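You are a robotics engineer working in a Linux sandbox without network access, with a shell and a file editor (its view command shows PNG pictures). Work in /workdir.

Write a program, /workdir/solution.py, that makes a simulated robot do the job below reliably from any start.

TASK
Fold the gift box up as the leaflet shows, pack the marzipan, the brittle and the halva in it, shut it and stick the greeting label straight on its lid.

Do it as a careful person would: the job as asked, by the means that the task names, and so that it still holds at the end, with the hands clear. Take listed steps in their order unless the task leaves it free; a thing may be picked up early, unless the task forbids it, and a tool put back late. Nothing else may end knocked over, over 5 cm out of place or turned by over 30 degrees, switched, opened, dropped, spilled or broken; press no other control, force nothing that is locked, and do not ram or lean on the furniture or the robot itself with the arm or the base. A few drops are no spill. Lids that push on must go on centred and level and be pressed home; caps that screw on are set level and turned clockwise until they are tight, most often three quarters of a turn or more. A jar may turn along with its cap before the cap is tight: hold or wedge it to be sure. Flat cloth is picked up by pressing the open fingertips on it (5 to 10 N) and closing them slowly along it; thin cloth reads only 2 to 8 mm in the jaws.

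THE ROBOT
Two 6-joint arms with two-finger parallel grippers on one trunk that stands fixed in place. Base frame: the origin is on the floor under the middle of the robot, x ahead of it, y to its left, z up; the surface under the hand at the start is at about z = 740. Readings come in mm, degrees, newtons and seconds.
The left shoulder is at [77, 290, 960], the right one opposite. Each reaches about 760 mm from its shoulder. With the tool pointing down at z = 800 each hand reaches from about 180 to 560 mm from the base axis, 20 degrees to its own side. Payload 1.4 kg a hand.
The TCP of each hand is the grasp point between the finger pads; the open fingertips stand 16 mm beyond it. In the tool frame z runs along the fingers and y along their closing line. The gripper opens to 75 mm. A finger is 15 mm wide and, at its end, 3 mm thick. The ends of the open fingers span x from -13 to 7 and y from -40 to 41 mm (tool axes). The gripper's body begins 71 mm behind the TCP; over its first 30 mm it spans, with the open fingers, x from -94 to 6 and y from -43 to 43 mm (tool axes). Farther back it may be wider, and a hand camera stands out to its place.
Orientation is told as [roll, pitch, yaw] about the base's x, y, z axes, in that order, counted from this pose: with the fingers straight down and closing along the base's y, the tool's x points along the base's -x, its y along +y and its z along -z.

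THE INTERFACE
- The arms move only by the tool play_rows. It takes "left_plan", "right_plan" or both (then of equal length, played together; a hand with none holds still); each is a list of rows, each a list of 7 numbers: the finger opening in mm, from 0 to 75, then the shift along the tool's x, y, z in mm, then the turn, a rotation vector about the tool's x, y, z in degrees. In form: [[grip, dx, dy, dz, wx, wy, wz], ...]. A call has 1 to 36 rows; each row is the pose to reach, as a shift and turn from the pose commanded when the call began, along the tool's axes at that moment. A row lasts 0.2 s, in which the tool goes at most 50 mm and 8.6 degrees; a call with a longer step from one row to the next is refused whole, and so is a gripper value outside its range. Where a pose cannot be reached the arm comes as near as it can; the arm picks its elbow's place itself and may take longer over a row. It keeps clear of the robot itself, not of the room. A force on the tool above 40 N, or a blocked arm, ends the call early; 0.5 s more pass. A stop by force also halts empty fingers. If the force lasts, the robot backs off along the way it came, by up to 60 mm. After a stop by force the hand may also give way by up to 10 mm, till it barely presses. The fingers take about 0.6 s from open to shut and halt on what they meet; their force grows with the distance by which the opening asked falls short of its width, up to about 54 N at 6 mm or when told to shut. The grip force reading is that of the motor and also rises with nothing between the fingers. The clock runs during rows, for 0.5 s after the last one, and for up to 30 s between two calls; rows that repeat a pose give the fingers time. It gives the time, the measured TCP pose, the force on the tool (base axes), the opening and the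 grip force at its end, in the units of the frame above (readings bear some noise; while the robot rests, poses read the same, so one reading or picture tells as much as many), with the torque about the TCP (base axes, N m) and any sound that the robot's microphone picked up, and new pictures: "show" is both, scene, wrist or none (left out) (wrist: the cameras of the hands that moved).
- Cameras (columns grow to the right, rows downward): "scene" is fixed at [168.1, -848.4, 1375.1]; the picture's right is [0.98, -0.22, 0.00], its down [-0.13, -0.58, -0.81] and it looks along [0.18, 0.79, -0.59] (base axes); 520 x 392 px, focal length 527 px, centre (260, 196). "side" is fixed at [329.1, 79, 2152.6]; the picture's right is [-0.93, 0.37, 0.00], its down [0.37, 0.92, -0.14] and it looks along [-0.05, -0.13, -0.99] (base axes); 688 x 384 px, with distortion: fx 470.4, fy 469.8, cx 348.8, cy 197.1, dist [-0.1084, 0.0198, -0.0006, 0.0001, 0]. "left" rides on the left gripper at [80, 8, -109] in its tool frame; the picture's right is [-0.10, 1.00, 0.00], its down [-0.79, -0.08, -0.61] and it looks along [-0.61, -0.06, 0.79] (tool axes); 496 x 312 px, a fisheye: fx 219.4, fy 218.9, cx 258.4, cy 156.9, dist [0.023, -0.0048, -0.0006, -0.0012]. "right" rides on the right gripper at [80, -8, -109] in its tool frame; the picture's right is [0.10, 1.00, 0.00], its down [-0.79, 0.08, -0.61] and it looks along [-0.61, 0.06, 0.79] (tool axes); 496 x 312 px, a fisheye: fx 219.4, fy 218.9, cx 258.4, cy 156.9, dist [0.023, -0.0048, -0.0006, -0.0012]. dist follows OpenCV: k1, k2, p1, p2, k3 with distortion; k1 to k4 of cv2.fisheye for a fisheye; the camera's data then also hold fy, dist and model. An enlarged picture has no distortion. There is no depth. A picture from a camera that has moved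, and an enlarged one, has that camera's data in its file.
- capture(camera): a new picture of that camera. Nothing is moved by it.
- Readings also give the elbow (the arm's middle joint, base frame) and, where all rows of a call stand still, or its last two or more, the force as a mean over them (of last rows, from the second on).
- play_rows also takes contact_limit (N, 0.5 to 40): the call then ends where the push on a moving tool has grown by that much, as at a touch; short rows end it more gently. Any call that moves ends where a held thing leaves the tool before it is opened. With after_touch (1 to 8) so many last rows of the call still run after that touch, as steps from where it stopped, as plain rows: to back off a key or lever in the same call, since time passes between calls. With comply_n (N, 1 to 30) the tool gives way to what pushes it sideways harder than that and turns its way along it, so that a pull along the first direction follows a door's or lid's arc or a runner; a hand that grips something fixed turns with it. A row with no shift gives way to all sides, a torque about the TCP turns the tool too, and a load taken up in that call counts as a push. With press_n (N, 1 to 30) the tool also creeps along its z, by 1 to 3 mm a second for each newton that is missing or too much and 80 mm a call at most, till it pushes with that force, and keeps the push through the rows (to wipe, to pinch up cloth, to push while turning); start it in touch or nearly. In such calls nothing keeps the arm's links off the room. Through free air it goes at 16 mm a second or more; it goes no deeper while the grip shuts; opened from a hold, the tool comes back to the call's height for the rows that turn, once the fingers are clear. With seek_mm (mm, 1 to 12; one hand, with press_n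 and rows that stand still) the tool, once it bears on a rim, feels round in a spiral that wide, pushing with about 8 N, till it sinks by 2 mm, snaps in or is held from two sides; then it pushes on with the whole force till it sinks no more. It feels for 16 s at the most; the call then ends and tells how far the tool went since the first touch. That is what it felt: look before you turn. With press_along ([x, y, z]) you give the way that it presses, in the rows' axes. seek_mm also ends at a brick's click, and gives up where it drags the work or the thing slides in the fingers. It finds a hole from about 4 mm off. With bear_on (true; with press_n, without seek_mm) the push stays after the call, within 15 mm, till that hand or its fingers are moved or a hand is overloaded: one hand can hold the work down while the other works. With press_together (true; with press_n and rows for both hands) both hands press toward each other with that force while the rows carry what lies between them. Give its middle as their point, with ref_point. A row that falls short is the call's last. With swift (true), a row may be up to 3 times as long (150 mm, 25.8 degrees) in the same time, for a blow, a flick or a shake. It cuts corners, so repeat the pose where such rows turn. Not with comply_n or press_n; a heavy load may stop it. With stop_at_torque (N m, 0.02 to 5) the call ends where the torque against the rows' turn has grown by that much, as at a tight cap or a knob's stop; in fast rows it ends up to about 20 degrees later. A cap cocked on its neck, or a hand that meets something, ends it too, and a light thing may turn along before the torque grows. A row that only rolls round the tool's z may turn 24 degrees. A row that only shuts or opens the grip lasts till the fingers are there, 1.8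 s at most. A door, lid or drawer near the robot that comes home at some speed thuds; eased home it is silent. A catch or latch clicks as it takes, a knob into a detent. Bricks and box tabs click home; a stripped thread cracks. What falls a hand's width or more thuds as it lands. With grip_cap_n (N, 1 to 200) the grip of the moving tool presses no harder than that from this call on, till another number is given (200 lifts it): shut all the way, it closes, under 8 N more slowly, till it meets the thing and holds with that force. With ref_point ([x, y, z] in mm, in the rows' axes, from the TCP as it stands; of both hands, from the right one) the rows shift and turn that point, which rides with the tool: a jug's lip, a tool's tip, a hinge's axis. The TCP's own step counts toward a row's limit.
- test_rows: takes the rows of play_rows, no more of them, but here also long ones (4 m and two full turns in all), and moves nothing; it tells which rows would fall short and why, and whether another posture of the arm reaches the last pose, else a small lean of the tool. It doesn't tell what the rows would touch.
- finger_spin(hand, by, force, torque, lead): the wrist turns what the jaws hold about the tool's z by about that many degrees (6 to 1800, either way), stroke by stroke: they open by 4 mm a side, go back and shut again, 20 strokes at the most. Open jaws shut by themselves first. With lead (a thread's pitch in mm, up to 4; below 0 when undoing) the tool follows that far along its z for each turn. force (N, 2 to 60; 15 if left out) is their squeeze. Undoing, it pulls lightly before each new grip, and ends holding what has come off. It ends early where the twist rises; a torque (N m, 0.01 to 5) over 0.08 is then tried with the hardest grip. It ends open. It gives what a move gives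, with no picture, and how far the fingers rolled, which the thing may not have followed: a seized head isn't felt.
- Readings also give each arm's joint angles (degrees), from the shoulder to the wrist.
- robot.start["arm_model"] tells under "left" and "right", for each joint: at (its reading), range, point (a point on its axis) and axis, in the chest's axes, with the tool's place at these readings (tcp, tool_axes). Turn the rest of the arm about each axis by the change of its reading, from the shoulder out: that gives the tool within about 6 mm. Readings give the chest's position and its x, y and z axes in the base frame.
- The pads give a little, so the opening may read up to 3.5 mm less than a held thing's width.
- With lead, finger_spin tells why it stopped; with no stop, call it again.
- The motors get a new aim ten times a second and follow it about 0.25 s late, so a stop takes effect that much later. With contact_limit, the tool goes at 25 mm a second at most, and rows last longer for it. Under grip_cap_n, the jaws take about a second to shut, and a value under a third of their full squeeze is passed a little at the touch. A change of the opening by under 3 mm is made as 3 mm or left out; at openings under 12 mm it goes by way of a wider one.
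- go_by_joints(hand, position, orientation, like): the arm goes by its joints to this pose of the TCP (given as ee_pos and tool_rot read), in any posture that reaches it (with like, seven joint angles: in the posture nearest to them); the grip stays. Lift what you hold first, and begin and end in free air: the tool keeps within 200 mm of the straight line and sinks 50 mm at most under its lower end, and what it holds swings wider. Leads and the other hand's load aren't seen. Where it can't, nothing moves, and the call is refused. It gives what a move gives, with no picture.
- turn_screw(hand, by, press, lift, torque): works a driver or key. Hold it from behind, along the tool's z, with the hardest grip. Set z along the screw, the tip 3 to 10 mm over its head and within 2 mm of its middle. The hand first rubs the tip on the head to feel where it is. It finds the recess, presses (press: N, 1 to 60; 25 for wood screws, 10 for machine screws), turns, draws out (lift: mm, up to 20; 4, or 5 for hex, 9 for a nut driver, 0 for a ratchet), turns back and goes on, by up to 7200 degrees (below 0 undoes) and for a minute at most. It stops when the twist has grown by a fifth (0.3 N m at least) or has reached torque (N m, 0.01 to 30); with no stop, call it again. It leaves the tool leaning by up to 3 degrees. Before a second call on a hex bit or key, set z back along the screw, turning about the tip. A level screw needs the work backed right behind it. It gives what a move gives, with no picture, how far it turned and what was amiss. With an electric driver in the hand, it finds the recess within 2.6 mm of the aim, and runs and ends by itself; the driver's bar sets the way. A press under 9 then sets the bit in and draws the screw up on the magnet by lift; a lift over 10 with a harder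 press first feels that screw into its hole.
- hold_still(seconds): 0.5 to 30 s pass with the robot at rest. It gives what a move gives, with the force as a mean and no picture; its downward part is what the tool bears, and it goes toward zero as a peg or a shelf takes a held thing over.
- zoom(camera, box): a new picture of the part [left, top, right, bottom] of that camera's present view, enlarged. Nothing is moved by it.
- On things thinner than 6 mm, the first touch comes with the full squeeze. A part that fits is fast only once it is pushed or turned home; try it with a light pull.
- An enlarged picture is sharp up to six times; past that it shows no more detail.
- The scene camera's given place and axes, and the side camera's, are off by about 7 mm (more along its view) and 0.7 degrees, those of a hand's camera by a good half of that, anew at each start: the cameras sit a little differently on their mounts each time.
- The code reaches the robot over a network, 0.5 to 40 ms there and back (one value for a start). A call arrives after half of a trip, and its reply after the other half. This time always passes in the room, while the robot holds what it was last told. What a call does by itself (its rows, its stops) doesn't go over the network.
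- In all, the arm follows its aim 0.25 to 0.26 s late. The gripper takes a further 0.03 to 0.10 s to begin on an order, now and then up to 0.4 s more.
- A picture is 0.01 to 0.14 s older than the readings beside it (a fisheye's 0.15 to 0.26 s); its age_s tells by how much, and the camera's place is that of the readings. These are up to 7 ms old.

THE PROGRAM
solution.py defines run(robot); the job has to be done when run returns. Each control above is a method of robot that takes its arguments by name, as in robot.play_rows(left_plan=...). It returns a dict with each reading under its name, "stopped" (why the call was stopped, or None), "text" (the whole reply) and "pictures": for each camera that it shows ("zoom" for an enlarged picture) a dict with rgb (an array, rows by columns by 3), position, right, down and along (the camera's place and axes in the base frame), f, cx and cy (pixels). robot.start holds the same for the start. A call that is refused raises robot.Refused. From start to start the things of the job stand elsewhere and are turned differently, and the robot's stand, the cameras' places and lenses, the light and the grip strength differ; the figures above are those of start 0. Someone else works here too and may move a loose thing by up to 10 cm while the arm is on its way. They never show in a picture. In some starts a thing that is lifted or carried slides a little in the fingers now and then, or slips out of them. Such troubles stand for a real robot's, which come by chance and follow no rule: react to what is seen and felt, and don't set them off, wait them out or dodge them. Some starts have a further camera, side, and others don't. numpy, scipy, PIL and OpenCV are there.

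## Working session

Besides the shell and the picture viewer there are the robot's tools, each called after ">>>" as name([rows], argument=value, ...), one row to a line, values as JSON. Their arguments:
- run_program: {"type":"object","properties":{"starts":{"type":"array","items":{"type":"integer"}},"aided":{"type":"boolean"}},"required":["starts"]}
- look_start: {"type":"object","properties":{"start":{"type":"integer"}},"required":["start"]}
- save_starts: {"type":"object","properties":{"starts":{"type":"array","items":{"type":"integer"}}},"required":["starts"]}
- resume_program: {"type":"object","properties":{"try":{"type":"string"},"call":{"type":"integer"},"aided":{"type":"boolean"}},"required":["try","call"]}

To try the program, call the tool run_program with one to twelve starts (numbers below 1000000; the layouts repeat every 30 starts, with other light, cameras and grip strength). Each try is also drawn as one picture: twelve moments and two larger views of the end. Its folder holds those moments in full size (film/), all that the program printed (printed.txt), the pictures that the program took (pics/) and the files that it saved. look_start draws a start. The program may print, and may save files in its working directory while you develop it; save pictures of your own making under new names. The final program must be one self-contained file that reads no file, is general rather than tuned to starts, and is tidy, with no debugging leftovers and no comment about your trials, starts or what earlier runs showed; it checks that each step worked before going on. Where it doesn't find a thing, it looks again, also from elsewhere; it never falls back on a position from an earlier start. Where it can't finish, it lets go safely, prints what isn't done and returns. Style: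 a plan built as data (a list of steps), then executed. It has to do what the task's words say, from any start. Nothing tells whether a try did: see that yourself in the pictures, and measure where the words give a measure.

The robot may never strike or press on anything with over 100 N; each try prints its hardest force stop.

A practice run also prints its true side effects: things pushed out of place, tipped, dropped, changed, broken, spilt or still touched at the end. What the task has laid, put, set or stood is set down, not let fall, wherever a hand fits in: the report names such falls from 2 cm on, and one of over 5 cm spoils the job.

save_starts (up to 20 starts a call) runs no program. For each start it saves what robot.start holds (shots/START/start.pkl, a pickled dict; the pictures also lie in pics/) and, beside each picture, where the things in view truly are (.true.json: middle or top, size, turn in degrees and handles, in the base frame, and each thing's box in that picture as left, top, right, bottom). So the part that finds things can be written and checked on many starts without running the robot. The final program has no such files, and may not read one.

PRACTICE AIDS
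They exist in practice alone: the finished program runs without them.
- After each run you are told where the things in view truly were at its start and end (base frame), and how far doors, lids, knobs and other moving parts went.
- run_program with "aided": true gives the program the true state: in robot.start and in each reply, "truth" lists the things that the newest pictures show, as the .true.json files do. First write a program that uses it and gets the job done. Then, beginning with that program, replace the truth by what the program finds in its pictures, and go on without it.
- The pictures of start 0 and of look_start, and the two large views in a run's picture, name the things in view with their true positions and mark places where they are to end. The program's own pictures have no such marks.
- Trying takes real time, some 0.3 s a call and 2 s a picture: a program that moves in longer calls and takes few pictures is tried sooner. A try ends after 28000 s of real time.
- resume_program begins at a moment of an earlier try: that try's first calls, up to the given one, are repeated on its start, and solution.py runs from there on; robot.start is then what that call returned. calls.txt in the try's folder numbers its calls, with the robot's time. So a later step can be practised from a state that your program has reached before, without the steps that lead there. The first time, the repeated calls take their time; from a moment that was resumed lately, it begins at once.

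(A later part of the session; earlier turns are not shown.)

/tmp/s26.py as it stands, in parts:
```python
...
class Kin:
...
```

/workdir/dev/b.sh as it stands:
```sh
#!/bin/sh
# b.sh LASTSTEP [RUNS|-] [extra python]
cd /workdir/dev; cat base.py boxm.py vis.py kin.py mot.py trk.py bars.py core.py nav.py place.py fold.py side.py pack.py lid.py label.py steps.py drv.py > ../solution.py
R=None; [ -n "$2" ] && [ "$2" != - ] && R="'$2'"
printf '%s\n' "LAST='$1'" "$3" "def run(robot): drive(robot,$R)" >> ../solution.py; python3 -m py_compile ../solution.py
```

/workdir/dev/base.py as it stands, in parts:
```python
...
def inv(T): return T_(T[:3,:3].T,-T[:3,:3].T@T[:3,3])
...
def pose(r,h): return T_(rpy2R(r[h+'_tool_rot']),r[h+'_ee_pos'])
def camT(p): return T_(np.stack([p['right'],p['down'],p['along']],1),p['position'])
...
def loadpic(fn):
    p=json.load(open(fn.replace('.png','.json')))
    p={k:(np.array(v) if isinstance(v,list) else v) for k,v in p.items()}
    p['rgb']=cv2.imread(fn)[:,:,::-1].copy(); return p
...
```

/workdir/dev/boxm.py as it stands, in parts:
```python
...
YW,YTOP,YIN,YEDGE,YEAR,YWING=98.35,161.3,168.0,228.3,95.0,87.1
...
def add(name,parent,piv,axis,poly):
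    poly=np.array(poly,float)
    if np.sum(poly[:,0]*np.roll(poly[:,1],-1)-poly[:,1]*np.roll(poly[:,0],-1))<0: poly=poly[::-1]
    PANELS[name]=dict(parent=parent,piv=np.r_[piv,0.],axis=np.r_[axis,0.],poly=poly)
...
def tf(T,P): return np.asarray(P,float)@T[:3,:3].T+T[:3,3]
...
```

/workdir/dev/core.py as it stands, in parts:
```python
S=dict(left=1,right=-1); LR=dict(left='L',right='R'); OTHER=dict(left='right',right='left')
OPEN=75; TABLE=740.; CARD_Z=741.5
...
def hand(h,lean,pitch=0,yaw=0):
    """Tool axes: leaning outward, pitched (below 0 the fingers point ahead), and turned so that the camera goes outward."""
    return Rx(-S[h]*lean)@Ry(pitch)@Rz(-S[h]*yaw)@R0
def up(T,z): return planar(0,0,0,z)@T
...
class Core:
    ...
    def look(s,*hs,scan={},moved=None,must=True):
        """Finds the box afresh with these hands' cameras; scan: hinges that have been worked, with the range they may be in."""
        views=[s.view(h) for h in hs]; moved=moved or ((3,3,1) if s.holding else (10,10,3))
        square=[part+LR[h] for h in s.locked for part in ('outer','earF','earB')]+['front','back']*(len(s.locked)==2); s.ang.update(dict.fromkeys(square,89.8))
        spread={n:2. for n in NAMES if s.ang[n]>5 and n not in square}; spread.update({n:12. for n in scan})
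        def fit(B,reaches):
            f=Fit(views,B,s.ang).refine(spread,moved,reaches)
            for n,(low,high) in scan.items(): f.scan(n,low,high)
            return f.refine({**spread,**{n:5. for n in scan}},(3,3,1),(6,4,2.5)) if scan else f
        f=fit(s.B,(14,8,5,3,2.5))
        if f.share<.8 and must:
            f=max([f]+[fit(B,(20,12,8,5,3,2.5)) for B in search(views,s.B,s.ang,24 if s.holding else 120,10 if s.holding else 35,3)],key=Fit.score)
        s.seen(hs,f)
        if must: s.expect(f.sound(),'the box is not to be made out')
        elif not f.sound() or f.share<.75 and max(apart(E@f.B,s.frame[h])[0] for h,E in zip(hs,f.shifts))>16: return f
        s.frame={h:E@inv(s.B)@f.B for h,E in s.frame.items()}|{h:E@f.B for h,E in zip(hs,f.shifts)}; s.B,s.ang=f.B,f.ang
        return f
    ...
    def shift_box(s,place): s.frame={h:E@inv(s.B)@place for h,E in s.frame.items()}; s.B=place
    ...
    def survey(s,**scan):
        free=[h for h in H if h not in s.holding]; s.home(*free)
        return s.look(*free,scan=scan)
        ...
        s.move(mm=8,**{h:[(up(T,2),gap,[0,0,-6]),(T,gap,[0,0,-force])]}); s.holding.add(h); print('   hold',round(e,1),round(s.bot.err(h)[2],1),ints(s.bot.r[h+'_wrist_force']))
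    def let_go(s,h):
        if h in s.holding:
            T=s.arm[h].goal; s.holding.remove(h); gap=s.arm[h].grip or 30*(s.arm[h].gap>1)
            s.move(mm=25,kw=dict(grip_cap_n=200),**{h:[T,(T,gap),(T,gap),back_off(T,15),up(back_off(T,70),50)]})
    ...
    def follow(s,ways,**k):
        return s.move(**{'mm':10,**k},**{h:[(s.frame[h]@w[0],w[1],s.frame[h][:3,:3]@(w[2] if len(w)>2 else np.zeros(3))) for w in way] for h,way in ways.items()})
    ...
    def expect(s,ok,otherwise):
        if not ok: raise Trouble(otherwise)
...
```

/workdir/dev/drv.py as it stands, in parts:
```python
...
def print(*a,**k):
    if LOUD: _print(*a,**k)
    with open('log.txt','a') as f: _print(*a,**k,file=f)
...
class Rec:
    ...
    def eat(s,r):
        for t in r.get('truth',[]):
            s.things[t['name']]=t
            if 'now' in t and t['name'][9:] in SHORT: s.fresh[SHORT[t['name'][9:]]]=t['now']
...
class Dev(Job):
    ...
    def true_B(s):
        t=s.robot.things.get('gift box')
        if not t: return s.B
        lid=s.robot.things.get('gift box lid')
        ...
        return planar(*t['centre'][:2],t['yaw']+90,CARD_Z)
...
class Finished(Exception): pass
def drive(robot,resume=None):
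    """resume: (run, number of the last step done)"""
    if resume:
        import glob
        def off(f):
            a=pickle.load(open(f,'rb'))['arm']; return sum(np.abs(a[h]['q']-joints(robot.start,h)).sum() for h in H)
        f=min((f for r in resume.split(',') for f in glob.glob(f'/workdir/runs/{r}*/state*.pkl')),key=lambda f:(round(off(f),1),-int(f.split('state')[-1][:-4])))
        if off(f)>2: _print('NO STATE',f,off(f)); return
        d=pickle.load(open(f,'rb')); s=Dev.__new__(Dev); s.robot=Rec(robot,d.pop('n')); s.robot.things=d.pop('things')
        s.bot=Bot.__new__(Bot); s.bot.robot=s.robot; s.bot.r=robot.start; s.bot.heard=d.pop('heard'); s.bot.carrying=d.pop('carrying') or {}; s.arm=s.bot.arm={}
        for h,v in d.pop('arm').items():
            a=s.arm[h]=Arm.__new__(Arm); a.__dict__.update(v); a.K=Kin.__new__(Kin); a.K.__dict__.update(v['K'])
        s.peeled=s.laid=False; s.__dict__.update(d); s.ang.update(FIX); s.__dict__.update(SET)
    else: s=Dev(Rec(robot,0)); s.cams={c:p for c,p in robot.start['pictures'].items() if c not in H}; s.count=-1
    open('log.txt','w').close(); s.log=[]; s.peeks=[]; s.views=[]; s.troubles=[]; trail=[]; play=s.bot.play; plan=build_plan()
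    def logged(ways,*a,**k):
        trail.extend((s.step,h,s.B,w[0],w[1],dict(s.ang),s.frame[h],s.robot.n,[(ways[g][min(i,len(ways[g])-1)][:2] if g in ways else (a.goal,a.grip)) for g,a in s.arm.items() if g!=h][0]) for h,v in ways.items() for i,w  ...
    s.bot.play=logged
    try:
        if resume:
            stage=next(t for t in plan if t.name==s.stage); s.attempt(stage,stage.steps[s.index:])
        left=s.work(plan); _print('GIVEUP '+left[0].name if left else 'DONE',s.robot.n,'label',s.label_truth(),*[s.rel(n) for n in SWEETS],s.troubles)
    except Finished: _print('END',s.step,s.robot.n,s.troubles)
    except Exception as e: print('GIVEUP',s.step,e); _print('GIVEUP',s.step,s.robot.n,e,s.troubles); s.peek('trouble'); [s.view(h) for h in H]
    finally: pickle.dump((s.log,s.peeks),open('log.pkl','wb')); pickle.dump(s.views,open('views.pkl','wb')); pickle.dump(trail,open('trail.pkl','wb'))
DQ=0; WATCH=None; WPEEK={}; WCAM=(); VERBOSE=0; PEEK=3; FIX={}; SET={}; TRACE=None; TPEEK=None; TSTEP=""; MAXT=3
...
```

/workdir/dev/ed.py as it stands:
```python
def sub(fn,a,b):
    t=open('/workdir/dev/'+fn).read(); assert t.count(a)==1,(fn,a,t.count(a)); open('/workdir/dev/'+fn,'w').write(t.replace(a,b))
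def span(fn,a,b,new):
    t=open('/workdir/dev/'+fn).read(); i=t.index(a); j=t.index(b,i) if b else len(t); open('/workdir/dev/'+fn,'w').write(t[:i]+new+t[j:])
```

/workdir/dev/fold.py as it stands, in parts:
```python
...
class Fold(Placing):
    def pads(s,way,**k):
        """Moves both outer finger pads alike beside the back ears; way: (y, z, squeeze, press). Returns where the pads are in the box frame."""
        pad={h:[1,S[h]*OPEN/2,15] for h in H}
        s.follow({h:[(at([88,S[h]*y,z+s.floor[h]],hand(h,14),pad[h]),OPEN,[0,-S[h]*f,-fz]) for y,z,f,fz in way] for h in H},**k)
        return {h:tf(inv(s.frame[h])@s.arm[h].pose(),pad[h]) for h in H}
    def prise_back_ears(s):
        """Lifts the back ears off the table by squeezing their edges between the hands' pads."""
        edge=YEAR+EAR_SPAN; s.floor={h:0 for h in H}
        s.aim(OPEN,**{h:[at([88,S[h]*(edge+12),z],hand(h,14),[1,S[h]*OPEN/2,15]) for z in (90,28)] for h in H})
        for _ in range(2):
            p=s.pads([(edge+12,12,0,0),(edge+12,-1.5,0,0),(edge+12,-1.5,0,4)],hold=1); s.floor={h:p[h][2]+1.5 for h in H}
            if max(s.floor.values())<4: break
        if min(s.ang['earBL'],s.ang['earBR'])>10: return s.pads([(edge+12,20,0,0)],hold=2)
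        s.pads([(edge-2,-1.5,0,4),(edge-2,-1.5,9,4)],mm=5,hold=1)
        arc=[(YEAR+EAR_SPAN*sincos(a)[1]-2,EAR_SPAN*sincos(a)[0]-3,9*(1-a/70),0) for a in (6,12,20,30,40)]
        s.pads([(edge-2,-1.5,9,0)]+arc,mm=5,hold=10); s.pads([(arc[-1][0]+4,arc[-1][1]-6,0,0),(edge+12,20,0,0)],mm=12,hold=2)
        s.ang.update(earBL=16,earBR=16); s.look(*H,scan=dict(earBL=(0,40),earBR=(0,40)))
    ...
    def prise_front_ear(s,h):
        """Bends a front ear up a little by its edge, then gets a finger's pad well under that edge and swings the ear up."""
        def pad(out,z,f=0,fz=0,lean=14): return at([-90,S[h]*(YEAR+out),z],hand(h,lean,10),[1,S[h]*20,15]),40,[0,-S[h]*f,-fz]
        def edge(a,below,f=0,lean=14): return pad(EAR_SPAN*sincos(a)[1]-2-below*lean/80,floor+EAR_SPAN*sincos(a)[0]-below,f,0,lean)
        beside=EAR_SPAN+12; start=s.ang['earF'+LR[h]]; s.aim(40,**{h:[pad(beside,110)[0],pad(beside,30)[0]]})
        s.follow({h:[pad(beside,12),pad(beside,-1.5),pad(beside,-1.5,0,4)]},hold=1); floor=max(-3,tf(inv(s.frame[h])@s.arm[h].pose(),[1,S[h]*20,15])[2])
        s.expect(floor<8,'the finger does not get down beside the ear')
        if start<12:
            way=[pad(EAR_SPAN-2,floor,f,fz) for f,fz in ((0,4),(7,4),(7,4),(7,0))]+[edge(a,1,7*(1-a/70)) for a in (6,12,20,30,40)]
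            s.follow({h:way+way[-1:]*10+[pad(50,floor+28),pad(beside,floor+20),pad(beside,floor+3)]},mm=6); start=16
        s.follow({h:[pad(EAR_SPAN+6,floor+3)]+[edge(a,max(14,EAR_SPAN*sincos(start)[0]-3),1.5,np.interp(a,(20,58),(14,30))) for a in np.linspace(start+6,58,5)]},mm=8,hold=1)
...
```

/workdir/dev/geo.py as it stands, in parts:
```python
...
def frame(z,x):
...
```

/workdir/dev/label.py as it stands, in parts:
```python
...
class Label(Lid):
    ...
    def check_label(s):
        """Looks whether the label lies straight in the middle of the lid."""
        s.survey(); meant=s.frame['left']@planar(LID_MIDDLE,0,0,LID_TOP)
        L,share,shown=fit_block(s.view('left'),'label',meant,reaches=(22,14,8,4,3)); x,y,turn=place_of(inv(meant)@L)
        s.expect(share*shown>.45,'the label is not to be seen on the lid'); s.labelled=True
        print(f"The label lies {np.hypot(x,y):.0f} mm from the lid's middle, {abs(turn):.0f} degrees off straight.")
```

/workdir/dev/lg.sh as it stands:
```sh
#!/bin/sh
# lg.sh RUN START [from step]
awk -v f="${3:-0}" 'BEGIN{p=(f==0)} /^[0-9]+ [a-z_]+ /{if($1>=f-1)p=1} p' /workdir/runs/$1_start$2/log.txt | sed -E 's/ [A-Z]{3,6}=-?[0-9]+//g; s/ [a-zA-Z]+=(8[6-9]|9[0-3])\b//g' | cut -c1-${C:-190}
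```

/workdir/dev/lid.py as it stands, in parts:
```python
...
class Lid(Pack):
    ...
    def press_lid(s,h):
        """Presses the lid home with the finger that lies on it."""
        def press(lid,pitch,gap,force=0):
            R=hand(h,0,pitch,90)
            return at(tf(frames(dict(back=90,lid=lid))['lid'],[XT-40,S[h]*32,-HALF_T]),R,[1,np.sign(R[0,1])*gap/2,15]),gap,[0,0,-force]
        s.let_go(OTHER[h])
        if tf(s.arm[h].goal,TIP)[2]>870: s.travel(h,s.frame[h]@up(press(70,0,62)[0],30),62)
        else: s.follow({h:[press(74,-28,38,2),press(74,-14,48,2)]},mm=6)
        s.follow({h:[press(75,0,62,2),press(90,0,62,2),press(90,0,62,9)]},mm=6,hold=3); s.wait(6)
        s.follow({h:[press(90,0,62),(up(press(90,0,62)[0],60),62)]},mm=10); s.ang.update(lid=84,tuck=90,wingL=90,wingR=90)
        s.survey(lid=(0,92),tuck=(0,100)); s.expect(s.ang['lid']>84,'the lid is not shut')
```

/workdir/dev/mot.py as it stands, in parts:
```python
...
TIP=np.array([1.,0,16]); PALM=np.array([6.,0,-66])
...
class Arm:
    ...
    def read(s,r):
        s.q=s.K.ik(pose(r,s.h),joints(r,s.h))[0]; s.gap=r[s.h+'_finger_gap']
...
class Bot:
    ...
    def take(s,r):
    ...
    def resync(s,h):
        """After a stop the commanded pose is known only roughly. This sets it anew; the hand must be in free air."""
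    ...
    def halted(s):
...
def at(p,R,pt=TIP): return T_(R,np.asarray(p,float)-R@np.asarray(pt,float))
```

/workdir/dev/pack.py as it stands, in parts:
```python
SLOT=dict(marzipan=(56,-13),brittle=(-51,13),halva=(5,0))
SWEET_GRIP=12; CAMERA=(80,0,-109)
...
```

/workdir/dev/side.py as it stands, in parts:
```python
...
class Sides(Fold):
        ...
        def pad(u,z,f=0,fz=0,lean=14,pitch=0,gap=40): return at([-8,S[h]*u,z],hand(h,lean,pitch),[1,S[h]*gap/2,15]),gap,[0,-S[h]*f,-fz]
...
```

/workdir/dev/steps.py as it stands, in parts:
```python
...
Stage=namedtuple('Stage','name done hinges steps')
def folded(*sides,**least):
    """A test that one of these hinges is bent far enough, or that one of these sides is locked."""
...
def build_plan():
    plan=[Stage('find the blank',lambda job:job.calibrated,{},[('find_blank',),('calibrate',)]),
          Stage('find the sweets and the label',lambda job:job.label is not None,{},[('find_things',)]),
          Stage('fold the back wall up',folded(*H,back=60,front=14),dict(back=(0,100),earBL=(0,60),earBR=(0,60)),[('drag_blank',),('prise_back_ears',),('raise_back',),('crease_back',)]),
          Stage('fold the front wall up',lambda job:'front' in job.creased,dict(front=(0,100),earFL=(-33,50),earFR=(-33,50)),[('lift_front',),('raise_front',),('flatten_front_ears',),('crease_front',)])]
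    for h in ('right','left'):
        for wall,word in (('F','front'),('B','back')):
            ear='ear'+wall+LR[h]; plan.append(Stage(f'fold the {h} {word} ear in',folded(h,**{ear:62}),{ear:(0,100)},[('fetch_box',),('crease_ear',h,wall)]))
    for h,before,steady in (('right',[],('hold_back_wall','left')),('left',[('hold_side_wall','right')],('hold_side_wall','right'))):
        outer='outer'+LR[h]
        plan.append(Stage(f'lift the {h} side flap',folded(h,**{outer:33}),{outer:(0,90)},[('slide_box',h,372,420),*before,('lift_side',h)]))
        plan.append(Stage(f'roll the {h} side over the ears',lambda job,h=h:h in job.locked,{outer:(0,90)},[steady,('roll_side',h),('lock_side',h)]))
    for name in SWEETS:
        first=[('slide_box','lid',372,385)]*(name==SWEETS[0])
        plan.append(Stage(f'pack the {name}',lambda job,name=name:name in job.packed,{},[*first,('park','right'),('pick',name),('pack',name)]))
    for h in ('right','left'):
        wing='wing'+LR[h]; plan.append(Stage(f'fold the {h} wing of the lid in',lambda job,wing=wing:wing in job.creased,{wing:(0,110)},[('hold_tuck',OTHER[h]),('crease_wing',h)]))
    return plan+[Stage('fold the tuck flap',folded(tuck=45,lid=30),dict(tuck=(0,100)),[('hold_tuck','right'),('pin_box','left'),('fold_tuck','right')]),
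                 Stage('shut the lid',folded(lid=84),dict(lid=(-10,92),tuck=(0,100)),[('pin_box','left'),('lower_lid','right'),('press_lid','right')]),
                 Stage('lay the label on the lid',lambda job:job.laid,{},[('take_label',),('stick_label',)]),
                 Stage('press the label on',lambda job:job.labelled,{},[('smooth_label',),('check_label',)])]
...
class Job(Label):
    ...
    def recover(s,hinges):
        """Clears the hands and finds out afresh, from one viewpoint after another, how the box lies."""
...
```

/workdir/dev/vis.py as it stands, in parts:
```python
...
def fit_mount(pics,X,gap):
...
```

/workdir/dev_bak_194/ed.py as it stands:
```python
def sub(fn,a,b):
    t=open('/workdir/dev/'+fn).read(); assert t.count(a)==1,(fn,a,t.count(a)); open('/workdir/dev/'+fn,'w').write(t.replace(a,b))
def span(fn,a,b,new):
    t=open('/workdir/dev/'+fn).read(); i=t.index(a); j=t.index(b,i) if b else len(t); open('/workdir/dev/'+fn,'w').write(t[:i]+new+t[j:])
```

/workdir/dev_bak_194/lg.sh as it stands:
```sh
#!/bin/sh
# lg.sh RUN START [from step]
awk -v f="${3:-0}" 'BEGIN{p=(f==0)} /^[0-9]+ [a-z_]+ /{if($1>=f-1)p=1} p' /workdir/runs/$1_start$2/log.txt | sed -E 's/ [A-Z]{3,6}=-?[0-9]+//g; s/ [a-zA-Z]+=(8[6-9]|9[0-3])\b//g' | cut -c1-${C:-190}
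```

```bash
cd /workdir; C=170 dev/lg.sh 196 109 | grep "@" | sed -n 18,30p; C=170 dev/lg.sh 196 114 | tail -22; python3 - <<'E'
exec(open('/workdir/dev/ed.py').read())
sub('drv.py',"        f=min((f for r in resume","        f=STATE or min((f for r in resume")
sub('drv.py',"if off(f)>2: _print","if off(f)>2 and not STATE: _print")
sub('drv.py',"        if resume:\n            stage=next","""        if STATE:
            s.bot.take(robot.start); s.bot.halted(); s.holding=set(); s.robot.eat(robot.start); s.robot.capture(camera='scene'); s.shift_box(s.true_B())
            for h,a in s.arm.items(): a.goal=a.pose(); a.grip=min(75,a.gap); a.F=np.zeros(3); s.bot.resync(h)
            s.recover({})
        elif resume:
            stage=next""")
sub('drv.py',"DQ=0;","STATE=None; DQ=0;")
E
sed -n 225,296p runs/195_start109/calls.txt | awk '{printf "%s:%s:%s ",$1,$2,substr($4,1,1)}'
```

```text
17 fetch_box @ 168 395,-21,13,0  back=70 earBR=84 earFR=82 front=81
18 crease_ear left B @ 180 395,-21,13,0 back=68 earBR=84 earFR=82 front=81
19 slide_box right @ 194 374,1,20,0 earBR=84 earFL=80 earFR=82
20 lift_side right @ 210 374,0,20,0 back=69 earFL=80 front=82 innerR=6 outerR=45 topR=17
21 hold_back_wall left @ 215 373,1,22,0 earFL=80 innerR=6 topR=17
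22 roll_side right @ 222 379,3,23,0 earFL=80 innerR=110 topR=70
23 lock_side right @ 234 380,3,23,0 earFL=80
24 slide_box left @ 247 370,-47,1,0 earFL=80
25 hold_side_wall right @ 251 370,-50,1,0
26 lift_side left @ 262 370,-49,0,0 innerL=8 topL=15
27 hold_side_wall right @ 262 370,-49,0,0 innerL=8 topL=15
28 roll_side left @ 267 371,-51,0,0 innerL=96 topL=84
29 lock_side left @ 273 370,-51,0,0
   1.00 0.75 [-2.5 -1.3 11.7] [ 0.6 35.4 -0.5] 3,-1,98,-1,36
  look#59 l 214 0.81 d-9,-2,0 tuck=81(96)(106)
   1.00 0.78 [ 0.5 -1.7 12.2] [-0.1 35.  -0.4] 6,-1,98,-1,35
51 stick_label @ 426 397,-31,-1,0 lid=82 tuck=96 wingL=109
52 pin_box left @ 426 397,-31,-1,0 lid=82 tuck=96 wingL=109
53 lower_lid right @ 426 397,-31,-1,0 lid=82 tuck=96 wingL=109
   HITCH row 4 (row 4: the arm would meet the other arm; short by 9.0 mm and 1.0 degrees) 357,-109,905 F2,-1,-2 F-6,-4,-2
   HITCH row 1 (row 1: the arm would meet the other arm; short by 34.0 mm and 5.0 degrees) 351,-87,895 F2,-2,-2 F-6,-3,-2
   HITCH row 1 (row 1: the arm would meet the other arm; short by 31.0 mm and 4.0 degrees) 343,-65,885 F1,-2,-2 F-5,-5,-1
   HITCH row 1 (row 1: the arm would meet the other arm; short by 32.0 mm and 4.0 degrees) 342,-64,879 F2,-2,-2 F-5,-4,-1
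   HITCH row 1 (row 1: the arm would meet the other arm; short by 34.0 mm and 4.0 degrees) 342,-64,874 F1,-1,-2 F-6,-4,-1
   HITCH row 1 (row 1: the arm would meet the other arm; short by 35.0 mm and 4.0 degrees) 341,-64,869 F1,-1,-2 F-6,-4,-0
   HITCH row 1 (row 1: the arm would meet the other arm; short by 37.0 mm and 4.0 degrees) 341,-64,864 F1,-2,-2 F-5,-4,-0
   HITCH row 1 (row 1: the arm would meet the other arm; short by 38.0 mm and 4.0 degrees) 341,-64,858 F2,-2,-2 F-6,-3,-1
   HITCH row 1 (row 1: the arm would meet the other arm; short by 40.0 mm and 4.0 degrees) 340,-64,853 F1,-2,-1 F-5,-4,-0
shut the lid: row 1 (row 1: the arm would meet the other arm; short by 40.0 mm and 4.0 degrees)
  look#60 lr 767 0.81 d-4,-0,0(109)
55 recover @ 446 397,-31,-1,0 innerR=99 topR=80 wingL=109
56 smooth_label @ 450 397,-31,-1,0 topR=80 wingL=102
  look#61 lr 833 0.83 d-5,2,1(102)
The label lies 2 mm from the lid's middle, 1 degrees off straight.
57 check_label @ 454 397,-31,-1,0 innerR=99 topR=80 wingL=102
225:533.5:p 226:535.2:p 227:537.2:p 228:539.3:p 229:542.1:p 230:545.5:p 231:545.5:c 232:545.5:c 233:546.9:p 234:546.9:c 235:547.0:c 236:548.3:p 237:550.5:p 238:550.5:c 239:554.9:p 240:555.6:p 241:557.7:p 242:559.9:p 243:561.6:p 244:561.6:c 245:561.6:c 246:567.1:p 247:567.1:c 248:571.2:p 249:573.1:p 250:577.1:p 251:577.1:c 252:579.3:p 253:587.2:p 254:589.5:p 255:593.9:p 256:595.4:h 257:596.9:p 258:599.5:p 259:603.0:p 260:606.8:p 261:611.5:p 262:611.5:c 263:611.6:c 264:616.4:p 265:616.4:c 266:616.4:c 267:619.3:p 268:621.5:p 269:621.5:c 270:625.6:p 271:626.5:p 272:627.8:p 273:629.9:p 274:631.7:p 275:631.7:c 276:631.7:c 277:637.2:p 278:637.2:c 279:641.2:p 280:642.9:p 281:646.9:p 282:646.9:c 283:649.2:p 284:657.0:p 285:659.3:p 286:663.7:p 287:665.2:h 288:666.7:p 289:669.3:p 290:672.6:p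 291:676.5:p 292:681.1:p 293:681.1:c 294:681.1:c 295:697.5:p 296:697.5:c 
```

```bash
cd /workdir; python3 - <<'E'
exec(open('/workdir/dev/ed.py').read())
sub('core.py',"+['front','back']*(len(s.locked)==2); s.ang","+['front','back']*(len(s.locked)==2)+['lid','tuck']*('lid' in s.creased); s.ang")
sub('lid.py',"s.expect(s.ang['lid']>84,'the lid is not shut')","s.expect(s.ang['lid']>84,'the lid is not shut'); s.creased.add('lid')")
sub('steps.py',"Stage('shut the lid',folded(lid=84),","Stage('shut the lid',lambda job:'lid' in job.creased,")
sub('label.py','''        """Looks whether the label lies straight in the middle of the lid."""
        s.survey(); meant''','''        """Looks whether the lid is still shut, and the label straight in its middle."""
        s.creased.remove('lid'); s.survey(lid=(60,92)); s.expect(s.ang['lid']>84,'the lid has come open'); s.creased.add('lid')
        meant''')
sub('pack.py',"SLOT=dict(marzipan=(56,-13),brittle=(-51,13),halva=(5,0))","SLOT=dict(marzipan=(52,-13),brittle=(-52,13),halva=(5,0))")
E
dev/b.sh 'lift_side' 196 'MAXT=0; PEEK=0; STATE="/workdir/runs/196_start109/state23.pkl"; WATCH=("innerL","topL","outerL"); TSTEP=("26","27"); TRACE=(2,"innerL","topL","outerL"); TPEEK=dict(cam="left",size=60)'
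```

```text
(no output)
```

>>> resume_program(try="195_start109", call=294, aided=true)

```text
start 109: the program ran to its end; ended at 742 s after 177 calls; force stops 1, the hardest at 40 N; side effects: eid box right side is still touched; eid box right inner is still touched; picture: runs/197_start109/film.png
truly, at the start (base frame, mm): gift box middle [258.0, 31.0, 741.0], turned -86.0 degrees; marzipan middle [436.0, 293.0, 757.0], turned 13.0 degrees; gift box inside top [262.0, 32.0, 743.0], turned -86.0 degrees; brittle middle [412.0, 371.0, 756.0], turned 17.0 degrees; halva middle [388.0, 450.0, 757.0], turned 21.0 degrees; greeting label middle [415.0, -344.0, 815.0], turned -117.0 degrees; gift box right outer wall middle [267.0, -98.0, 741.0], turned to 0.0 degrees (shut 90.0, open 0.0); gift box left inner wall middle [245.0, 230.0, 741.0], turned to 0.0 degrees (shut 90.0, open 0.0); gift box right wall top middle [269.0, -133.0, 741.0], turned to 0.0 degrees (shut 90.0, open 0.0); gift box left wall top middle [247.0, 196.0, 741.0], turned to 0.0 degrees (shut 90.0, open 0.0); gift box left back ear middle [342.0, 160.0, 741.0], turned to 0.0 degrees (shut 90.0, open 0.0); gift box right back ear middle [358.0, -85.0, 741.0], turned to 0.0 degrees (shut 90.0, open 0.0); gift box right front ear middle [175.0, -97.0, 741.0], turned to 0.0 degrees (shut 90.0, open 0.0); gift box left outer wall middle [250.0, 161.0, 741.0], turned to 0.0 degrees (shut 90.0, open 0.0); gift box back wall middle [351.0, 38.0, 741.0], turned to -0.0 degrees (shut 90.0, open 0.0); gift box front wall middle [166.0, 25.0, 741.0], turned to 0.0 degrees (shut 90.0, open 0.0)
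truly, at the end (base frame, mm): gift box middle [366.0, -56.0, 742.0], turned -90.0 degrees; marzipan middle [436.0, 293.0, 757.0], turned 13.0 degrees; gift box inside top [370.0, -56.0, 743.0], turned -90.0 degrees; brittle middle [412.0, 371.0, 756.0], turned 17.0 degrees; halva middle [388.0, 450.0, 757.0], turned 21.0 degrees; greeting label middle [415.0, -344.0, 815.0], turned -117.0 degrees; gift box right front ear middle [331.0, -150.0, 772.0], turned to 89.6 degrees (shut 90.0, open 0.0); gift box right inner wall middle [366.0, -147.0, 775.0], turned to 101.8 degrees (shut 90.0, open 0.0); gift box right outer wall middle [366.0, -154.0, 773.0], turned to 89.7 degrees (shut 90.0, open 0.0); gift box right wall top middle [366.0, -151.0, 805.0], turned to 78.5 degrees (shut 90.0, open 0.0); gift box left inner wall middle [368.0, 104.0, 820.0], turned to 8.2 degrees (shut 90.0, open 0.0); gift box front wall middle [305.0, -55.0, 773.0], turned to 89.6 degrees (shut 90.0, open 0.0); gift box right lid wing middle [426.0, -166.0, 865.0], turned to -0.5 degrees (shut 90.0, open 0.0); gift box left wall top middle [367.0, 90.0, 788.0], turned to 14.6 degrees (shut 90.0, open 0.0); gift box left lid wing middle [427.0, 54.0, 865.0], turned to -0.7 degrees (shut 90.0, open 0.0); gift box back wall middle [427.0, -56.0, 773.0], turned to 90.6 degrees (shut 90.0, open 0.0)
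truly, parts that move: gift box right outer wall turns from 90 (shut) to 0 (open) degrees: 0 at the start, 0 to 90.4 on the way, 89.7 at the end; gift box left inner wall turns from 90 (shut) to 0 (open) degrees: 0 at the start, 0 to 22.9 on the way, 8.2 at the end; gift box right wall top turns from 90 (shut) to 0 (open) degrees: 0 at the start, 0 to 80.3 on the way, 78.5 at the end; gift box left wall top turns from 90 (shut) to 0 (open) degrees: 0 at the start, 0 to 32.7 on the way, 14.6 at the end; gift box left back ear turns from 90 (shut) to 0 (open) degrees: 0 at the start, 0 to 146.7 on the way, 87.7 at the end; gift box right back ear turns from 90 (shut) to 0 (open) degrees: 0 at the start, -2 to 123.5 on the way, 89.8 at the end; gift box right front ear turns from 90 (shut) to 0 (open) degrees: 0 at the start, -14.4 to 154.9 on the way, 89.6 at the end; gift box left outer wall turns from 90 (shut) to 0 (open) degrees: 0 at the start, 0 to 83.7 on the way, 55 at the end
END 26lift_side 411 []
```

```bash
cd /workdir; cat runs/197_start109/log.txt | cut -c1-170 | head -50; python3 - <<'E'
import pickle,numpy as np,glob
np.set_printoptions(precision=2,suppress=True)
for f in ['runs/196_start109/state23.pkl']+sorted(glob.glob('runs/188*/state5.pkl'))[:1]:
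    d=pickle.load(open(f,'rb'))
    for h,a in d['arm'].items(): print(f,h,a['off'],a['mount'],a['dead'])
E
```

```text
24 slide_box left @ 241 367,-53,0,0 FRONT=92 BACK=91 earBL=86 earBR=90 earFL=83 earFR=90 innerR=101 outerR=90 topR=79
25 hold_side_wall right @ 245 367,-54,0,0 EARFL=83 EARBL=82 back=91 earBR=90 earFR=90 front=91 innerR=102 outerR=90 topR=79
    0 367,-54,0,0  innerL=0.5 outerL=-0.0 topL=0.5 -11,222,3 e-3,2,1 F1,1,6 F-0,-2,8
    2 366,-54,0,0  innerL=0.5 outerL=-0.0 topL=0.5 -11,223,3 e-3,2,0 F2,1,10 F0,-2,6
    0 366,-55,0,0  innerL=0.5 outerL=0.0 topL=0.4 -11,205,3 e-3,-2,0 F-6,9,6 F0,-2,7
    2 366,-55,0,0  innerL=0.5 outerL=0.0 topL=0.4 -10,203,3 e-2,-3,0 F4,5,0 F-0,-2,8
    4 367,-56,0,0  innerL=4.2 outerL=3.4 topL=4.5 -7,203,19 e1,-0,-1 F-1,6,-4 F0,-2,9
    6 367,-57,0,0  innerL=9.2 outerL=6.6 topL=9.7 -9,197,39 e-1,2,-2 F7,2,-1 F0,-3,9
    8 367,-57,0,0  innerL=13.6 outerL=11.7 topL=14.3 -11,188,56 e-3,5,-2 F5,3,-0 F-1,-1,8
    10 367,-57,0,0  innerL=14.6 outerL=13.4 topL=24.3 -10,176,64 e-2,1,-0 F6,3,-1 F0,-1,7
    12 367,-57,0,0  innerL=14.6 outerL=12.5 topL=26.9 -10,173,64 e-2,-2,-0 F4,2,-0 F-0,-3,9
    14 367,-57,0,0  innerL=14.1 outerL=13.0 topL=27.0 -10,173,65 e-2,-2,1 F3,1,0 F0,-1,7
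    16 367,-57,0,0  innerL=13.6 outerL=12.7 topL=27.6 -10,173,65 e-2,-2,0 F3,2,0 F-0,-1,10
    18 367,-57,-1,0  innerL=0.2 outerL=-0.0 topL=10.4 -8,203,51 e0,-1,0 F-8,-1,2 F1,-2,8
    20 367,-57,-1,0  innerL=0.2 outerL=-0.0 topL=10.4 -11,222,6 e-3,1,-0 F0,1,2 F0,-1,7
    0 367,-57,-1,0  innerL=2.9 outerL=0.6 topL=14.7 -5,198,17 e3,2,-1 F6,0,-3 F1,-2,8
    2 367,-57,0,0  innerL=8.0 outerL=6.3 topL=21.9 -10,187,37 e-2,5,-2 F6,1,-2 F1,-2,8
    4 367,-58,0,0  innerL=10.7 outerL=13.9 topL=27.6 -8,167,52 e-0,3,-2 F5,2,-2 F1,-2,8
    6 367,-58,0,0  innerL=9.9 outerL=15.5 topL=26.3 -11,167,36 e-3,-0,-1 F-2,2,-2 F-0,-1,8
    0 367,-56,-1,1  innerL=20.3 outerL=35.5 topL=31.6 -8,151,63 e-1,-6,-1 F-4,5,0 F-1,-1,7
    2 367,-56,-1,1  innerL=9.8 outerL=60.1 topL=18.2 -9,129,84 e-1,-5,-3 F-4,7,-2 F-0,-2,9
    4 367,-56,-1,1  innerL=0.3 outerL=83.6 topL=6.9 -10,101,93 e-2,1,-2 F-4,7,-2 F-1,-1,9
    0 366,-56,0,1  innerL=12.3 outerL=56.2 topL=18.8 -9,133,83 e-2,-8,-3 F4,-6,-3 F0,-0,9
    2 366,-56,0,0  innerL=8.9 outerL=55.1 topL=16.1 -8,128,85 e-0,1,-0 F-5,6,0 F-0,-0,8
    4 366,-56,0,0  innerL=8.2 topL=14.6 -9,198,135 e-2,3,-1 F4,-4,0 F-0,-0,9
26 lift_side left @ 411 366,-56,0,0 OUTERL=42 EARFL=82 EARBL=85 EARBR=90 back=91 earFR=90 front=90 innerL=8 innerR=102 outerR=90 topL=15 topR=78
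runs/196_start109/state23.pkl left [ 1.05 -1.15  0.65 -1.82  1.4   5.14] [ 3.    1.05  6.58 -0.02  0.31 -0.11] [0.3  1.09 0.9  0.84 0.75 0.67]
runs/196_start109/state23.pkl right [-0.54  0.55 -0.65  1.28  0.78  1.47] [ 1.82 -1.5   5.19 -0.3  -0.5  -0.22] [0.28 1.09 0.95 0.8  0.64 0.65]
runs/188_start19/state5.pkl left [ 0.91 -0.9   0.41 -1.79  1.37  4.86] [-0.91 -2.36 -4.83 -0.16  0.06  0.08] [0.26 1.09 0.9  0.73 0.76 0.65]
runs/188_start19/state5.pkl right [-0.35  0.62 -0.78  1.43  0.82  1.6 ] [-1.18 -0.9   0.08 -0.02 -0.35 -0.18] [0.36 1.11 0.92 0.76 0.74 0.62]
```

```bash
cd /workdir/dev; cat > x3.py <<'E'
import glob,sys
exec(''.join(open(f+'.py').read() for f in 'base boxm vis kin mot trk bars core nav place fold side pack lid label steps'.split()))
np.set_printoptions(precision=2)
d=pickle.load(open('/workdir/runs/196_start109/state23.pkl','rb')); A=d['arm']['left']
st=pickle.load(open('/workdir/shots/19/start.pkl','rb')); X=inv(pose(st,'left'))@camT(st['pictures']['left'])
for run in ('195','196'):
    f=sorted(glob.glob(f'/workdir/runs/{run}_start109/pics/*left.png')); pics=[loadpic(x) for x in f[:9]]
    print([x[-12:-9] for x in f[:9]],[int(p['position'][2]) for p in pics])
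    print(run,fit_mount(pics[2:8],X,75)[0],fit_mount(pics[1:7],X,75)[0])
K=Kin.__new__(Kin); K.__dict__.update(A['K'])
for n in ('326','346','379'):
    p=loadpic(f'/workdir/runs/195_start109/pics/{n}_left.png'); print(n,p['position'],tf(camT(p)@inv(X),TIP))
E
python3 x3.py; ls ../runs/195_start109/pics | head -30 | tr '\n' ' '; grep -n "floor" *.py | grep -v "^e[0-9]\|^x[0-9]" | cut -c1-60
```

```text
['000', '003', '008', '011', '015', '018', '022', '025', '029'] [1064, 1064, 1034, 934, 931, 915, 961, 939, 1023]
195 [ 3.24  0.52  6.06  0.01  0.14 -0.14] [ 3.34  0.44  6.22 -0.01  0.1  -0.15]
['000', '003', '008', '011', '015', '018', '022', '025', '029'] [1064, 1064, 1034, 934, 931, 915, 962, 940, 1023]
196 [ 3.34  0.54  6.12  0.01  0.1  -0.13] [ 3.35  0.48  6.17  0.    0.1  -0.14]
326 [282.8 226.1 906.2] [358.19 179.65 786.86]
346 [280.7 223.3 905.5] [355.37 175.59 786.21]
379 [281.2 228.4 904.6] [356.99 181.92 785.53]
000_left.json 000_left.png 000_right.json 000_right.png 000_scene.json 000_scene.png 000_side.json 000_side.png 001_scene.json 001_scene.png 002_right.json 002_right.png 003_left.json 003_left.png 004_side.json 004_side.png 008_left.json 008_left.png 009_right.json 009_right.png 011_left.json 011_left.png 012_right.json 012_right.png 015_left.json 015_left.png 016_right.json 016_right.png 018_left.json 018_left.png fold.py:6:        s.follow({h:[(at([88,S[h]*y,z+s.floor[h]],
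fold.py:10:        edge=YEAR+EAR_SPAN; s.floor={h:0 for h in
fold.py:13:            p=s.pads([(edge+12,12,0,0),(edge+12,-
fold.py:14:            if max(s.floor.values())<4: break
fold.py:105:        def edge(a,below,f=0,lean=14): return pa
fold.py:107:        s.follow({h:[pad(beside,12),pad(beside,-
fold.py:108:        s.expect(floor<8,'the finger does not ge
fold.py:110:            way=[pad(EAR_SPAN-2,floor,f,fz) for 
fold.py:111:            s.follow({h:way+way[-1:]*10+[pad(50,
fold.py:112:        s.follow({h:[pad(EAR_SPAN+6,floor+3)]+[e
side.py:12:            return pad(ROOT-2+out-(below-1)*lean/
side.py:24:            s.follow({h:[pad(240,12),pad(240,-1.5
side.py:25:            s.expect(floor<8,'the finger does not
side.py:26:            way=[pad(YEDGE-2,floor,f,fz) for f,fz
side.py:27:            s.follow({h:way+way[-1:]*8+[pad(ROOT+
```

```bash
cd /workdir; python3 - <<'E'
import pickle,numpy as np,glob
np.set_printoptions(precision=1,suppress=True,linewidth=200)
exec(open('/workdir/dev/base.py').read()); 
out=[]
for f in sorted(glob.glob('runs/19[36]_*/trail.pkl')+glob.glob('runs/18[78]_*/trail.pkl')):
    t=pickle.load(open(f,'rb')); row=[]
    for step in sorted({x[0] for x in t if 'lift_side' in x[0] or 'lift_front' in x[0]},key=lambda s:int(s[:-9] if 'side' in s else s[:-10])):
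        best=None
        for st,h,B,T,g,ang,F,n,o in t:
            if st==step and g==40:
                P=np.linalg.inv(F)@T; z=(P@[1,(20 if h=='left' else -20),15,1])[2]; u=abs((P@[1,(20 if h=='left' else -20),15,1])[1])
                if abs(u-(226.3 if 'side' in step else 149.8))<.3 and best is None and z<9: best=(h[0],round(z,1),round(F[2,3]-741.5,1))
        row.append(best)
    print(f[5:16],*[f'{a}:{b}({c})' for a,b,c in filter(None,row)])
E
```

```text
187_start10 l:2.2(0.5) r:-0.1(-1.2) l:-2.0(0.6)
187_start11 l:0.1(0.3) r:-3.0(-1.5) l:-2.4(-2.7)
187_start15 l:0.6(1.9) r:-2.9(-3.7) l:-2.1(1.5)
187_start16 l:1.8(2.5) r:-1.6(0.2) l:-0.8(0.8)
187_start17 l:1.7(2.1) r:-3.0(-3.5) l:-1.1(0.3)
187_start18 l:1.0(1.0) r:-1.5(-0.3) l:-1.1(-0.8)
188_start19 r:0.7(-2.0)
188_start20 l:1.0(3.0) r:-0.9(-1.8) l:-1.4(0.5)
188_start21 r:-0.0(0.5) r:-3.0(-1.8) l:-1.1(-0.5) l:-1.1(0.2)
188_start22 r:1.1(0.5) r:-2.6(-0.2) l:-2.1(-0.5) l:-1.6(-0.9)
188_start23 l:-3.0(1.4) r:-1.2(-1.7) l:-3.0(-0.0)
188_start24 l:0.4(0.9) r:7.3(-4.4) l:-1.6(-0.8)
193_start61 l:1.3(1.3) r:-3.0(-0.3) l:-3.0(-0.9)
193_start85 l:0.3(-0.2) r:-3.0(-1.1) l:-1.2(-2.2)
193_start86 l:-0.1(-1.2) r:-3.0(-1.2) l:-1.1(-1.0)
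193_start87 l:1.1(1.6) r:-3.0(-5.1) l:-0.9(-1.3)
193_start88 l:2.9(1.3) r:-3.0(0.6) l:-0.4(-1.4)
193_start89 l:-3.0(1.8) r:-2.3(0.4) l:-2.7(-2.8)
196_start10 r:-0.2(-0.9) r:-3.0(-3.8) l:-0.6(0.8)
196_start11 l:-0.5(0.6) r:-3.0(-2.3) l:-1.5(-3.1)
196_start92 l:-0.7(-1.0) r:-2.2(1.4) l:-2.7(-1.8)
```

```bash
cd /workdir; python3 - <<'E'
exec(open('/workdir/dev/ed.py').read())
sub('core.py',"    def let_go(s,h):",'''    def touch_down(s,**pads):
        """Lowers outer fingertips till the table holds them up. pads: each hand's waypoint for a height and a push. Returns the heights at which they rest."""
        aim=dict.fromkeys(pads,-1.5); rest=dict.fromkeys(pads,12)
        for highest in (4,8,8,8):
            s.follow({h:[pad(12,0),pad(aim[h],0)]*int(rest[h]>4)+[pad(aim[h],4)] for h,pad in pads.items()},hold=1)
            rest={h:tf(inv(s.frame[h])@s.arm[h].pose(),[1,S[h]*s.arm[h].grip/2,15])[2] for h in pads}; print('   floor',*[f'{aim[h]:.1f}>{rest[h]:.1f} F{s.bot.r[h+"_wrist_force"][2]:.0f}' for h in pads])
            if all(aim[h]-.3<rest[h]<highest for h in pads): break
            aim={h:min(aim[h],rest[h]-1) for h in pads}
        s.expect(max(rest.values())<8,'a finger does not get down to the table')
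        return rest
    def let_go(s,h):''')
span('fold.py',"    def pads(s,way,**k):","        if min(s.ang['earBL']",'''    def back_pad(s,h,y,z,squeeze=0,press=0):
        """A waypoint with the outer finger's pad beside a back ear."""
        return at([88,S[h]*y,z],hand(h,14),[1,S[h]*OPEN/2,15]),OPEN,[0,-S[h]*squeeze,-press]
    def pads(s,way,**k):
        """Moves both outer finger pads alike beside the back ears; way: (y, z, squeeze, press)."""
        s.follow({h:[s.back_pad(h,y,z+1.5+s.floor[h],*push) for y,z,*push in way] for h in H},**k)
    def prise_back_ears(s):
        """Lifts the back ears off the table by squeezing their edges between the hands' pads."""
        edge=YEAR+EAR_SPAN; s.aim(OPEN,**{h:[s.back_pad(h,edge+12,z)[0] for z in (90,28)] for h in H})
        s.floor=s.touch_down(**{h:lambda z,press,h=h:s.back_pad(h,edge+12,z,0,press) for h in H})
''')
span('fold.py',"        s.follow({h:[pad(beside,12),","        if start<12:","        floor=s.touch_down(**{h:lambda z,press:pad(beside,z,0,press)})[h]\n")
span('side.py',"            s.follow({h:[pad(240,12),","            way=[pad(YEDGE-2","            floor=s.touch_down(**{h:lambda z,press:pad(240,z,0,press)})[h]\n")
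E
sed -n 1,22p dev/fold.py | cut -c1-140; python3 - <<'E'
import cv2,glob,numpy as np
f=sorted(glob.glob('/workdir/runs/195_start92/pics/*left.png')); import json
P=[json.load(open(x[:-4]+'.json'))['position'] for x in f]
k=[i for i,p in enumerate(P) if p[1]>270 and int(f[i].split('/')[-1][:3])>330]
print([(f[i].split('/')[-1][:3],*[int(v) for v in P[i]]) for i in k])
sel=[f[i] for i in k][2:11]
ims=[cv2.imread(x) for x in sel]
for im,x in zip(ims,sel): cv2.putText(im,x.split('/')[-1],(5,20),0,.6,(0,255,255),1)
cv2.imwrite('/workdir/v/a.png',np.vstack([np.hstack(ims[i:i+3]) for i in (0,3,6)]))
E
C=170 dev/lg.sh 196 92 | grep -A14 "pack marzipan"
```

```text
EAR_REACH=472; EAR_SPAN=56.8
class Fold(Placing):
    def back_pad(s,h,y,z,squeeze=0,press=0):
        """A waypoint with the outer finger's pad beside a back ear."""
        return at([88,S[h]*y,z],hand(h,14),[1,S[h]*OPEN/2,15]),OPEN,[0,-S[h]*squeeze,-press]
    def pads(s,way,**k):
        """Moves both outer finger pads alike beside the back ears; way: (y, z, squeeze, press)."""
        s.follow({h:[s.back_pad(h,y,z+1.5+s.floor[h],*push) for y,z,*push in way] for h in H},**k)
    def prise_back_ears(s):
        """Lifts the back ears off the table by squeezing their edges between the hands' pads."""
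        edge=YEAR+EAR_SPAN; s.aim(OPEN,**{h:[s.back_pad(h,edge+12,z)[0] for z in (90,28)] for h in H})
        s.floor=s.touch_down(**{h:lambda z,press,h=h:s.back_pad(h,edge+12,z,0,press) for h in H})
        if min(s.ang['earBL'],s.ang['earBR'])>10: return s.pads([(edge+12,20,0,0)],hold=2)
        s.pads([(edge-2,-1.5,0,4),(edge-2,-1.5,9,4)],mm=5,hold=1)
        arc=[(YEAR+EAR_SPAN*sincos(a)[1]-2,EAR_SPAN*sincos(a)[0]-3,9*(1-a/70),0) for a in (6,12,20,30,40)]
        s.pads([(edge-2,-1.5,9,0)]+arc,mm=5,hold=10); s.pads([(arc[-1][0]+4,arc[-1][1]-6,0,0),(edge+12,20,0,0)],mm=12,hold=2)
        s.ang.update(earBL=16,earBR=16); s.look(*H,scan=dict(earBL=(0,40),earBR=(0,40)))
    def ear_grip(s,h,wall,ear=58,slant=38,out=32,along=38,side=0,end='back'):
        """The tool's pose (box frame) with an ear between the pads, the fingers slanted in the ear's plane."""
        u,w=np.array([0,S[h],0.]),np.array([1,0,0.]); sign=1 if end=='back' else -1; si,co=sincos(sign*slant); name='ear'+end[0].upper()+LR[
        return frames({end:wall,name:ear})[name]@at([sign*(XW+along),S[h]*(YEAR+out),side],axes(-(co*u+si*w),si*u-co*w),[1,0,15])
    def flat_place(s):
[('341', 294, 324, 887), ('344', 292, 323, 850), ('347', 295, 322, 892), ('350', 293, 322, 852), ('353', 293, 321, 895), ('356', 291, 324, 852), ('359', 293, 324, 894), ('362', 292, 321, 852), ('365', 294, 321, 895), ('369', 291, 322, 852), ('372', 294, 322, 896), ('375', 291, 322, 851), ('384', 293, 324, 894), ('387', 292, 324, 852), ('390', 296, 322, 896), ('394', 292, 320, 851), ('397', 295, 321, 895), ('400', 292, 324, 851), ('403', 293, 323, 894), ('405', 348, 379, 1023), ('407', 294, 321, 893), ('410', 291, 324, 851), ('413', 293, 325, 894), ('416', 291, 321, 851), ('426', 292, 323, 892), ('429', 293, 325, 853), ('432', 294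, 325, 896), ('435', 292, 323, 851), ('438', 293, 322, 893), ('440', 346, 379, 1024), ('442', 292, 321, 893), ('446', 291, 322, 852), ('449', 296, 322, 895), ('452', 291, 323, 850)]
33 pack marzipan @ 306 362,-25,4,0
34 park right @ 307 362,-25,4,0
   spot brittle 0.61 -1,-1,2 e -4,2,-5
   reach -4,-2,-4
   spot brittle 0.58 -1,-1,-0 e -4,-2,-4
   reach -1,1,0
   gap 41.6 0,-32,0 True 70
35 pick brittle @ 317 362,-25,4,0
   in hand 0.72 -1,-0,-0 0,0,-0
   lies 0,-51,10,178,0 -45
36 pack brittle @ 329 362,-25,4,0
37 park right @ 330 362,-25,4,0
   spot halva 1.00 -2,1,1 e -2,-1,-5
   reach -2,-1,-4
   spot halva 0.97 0,0,-1 e -2,-1,-4
```

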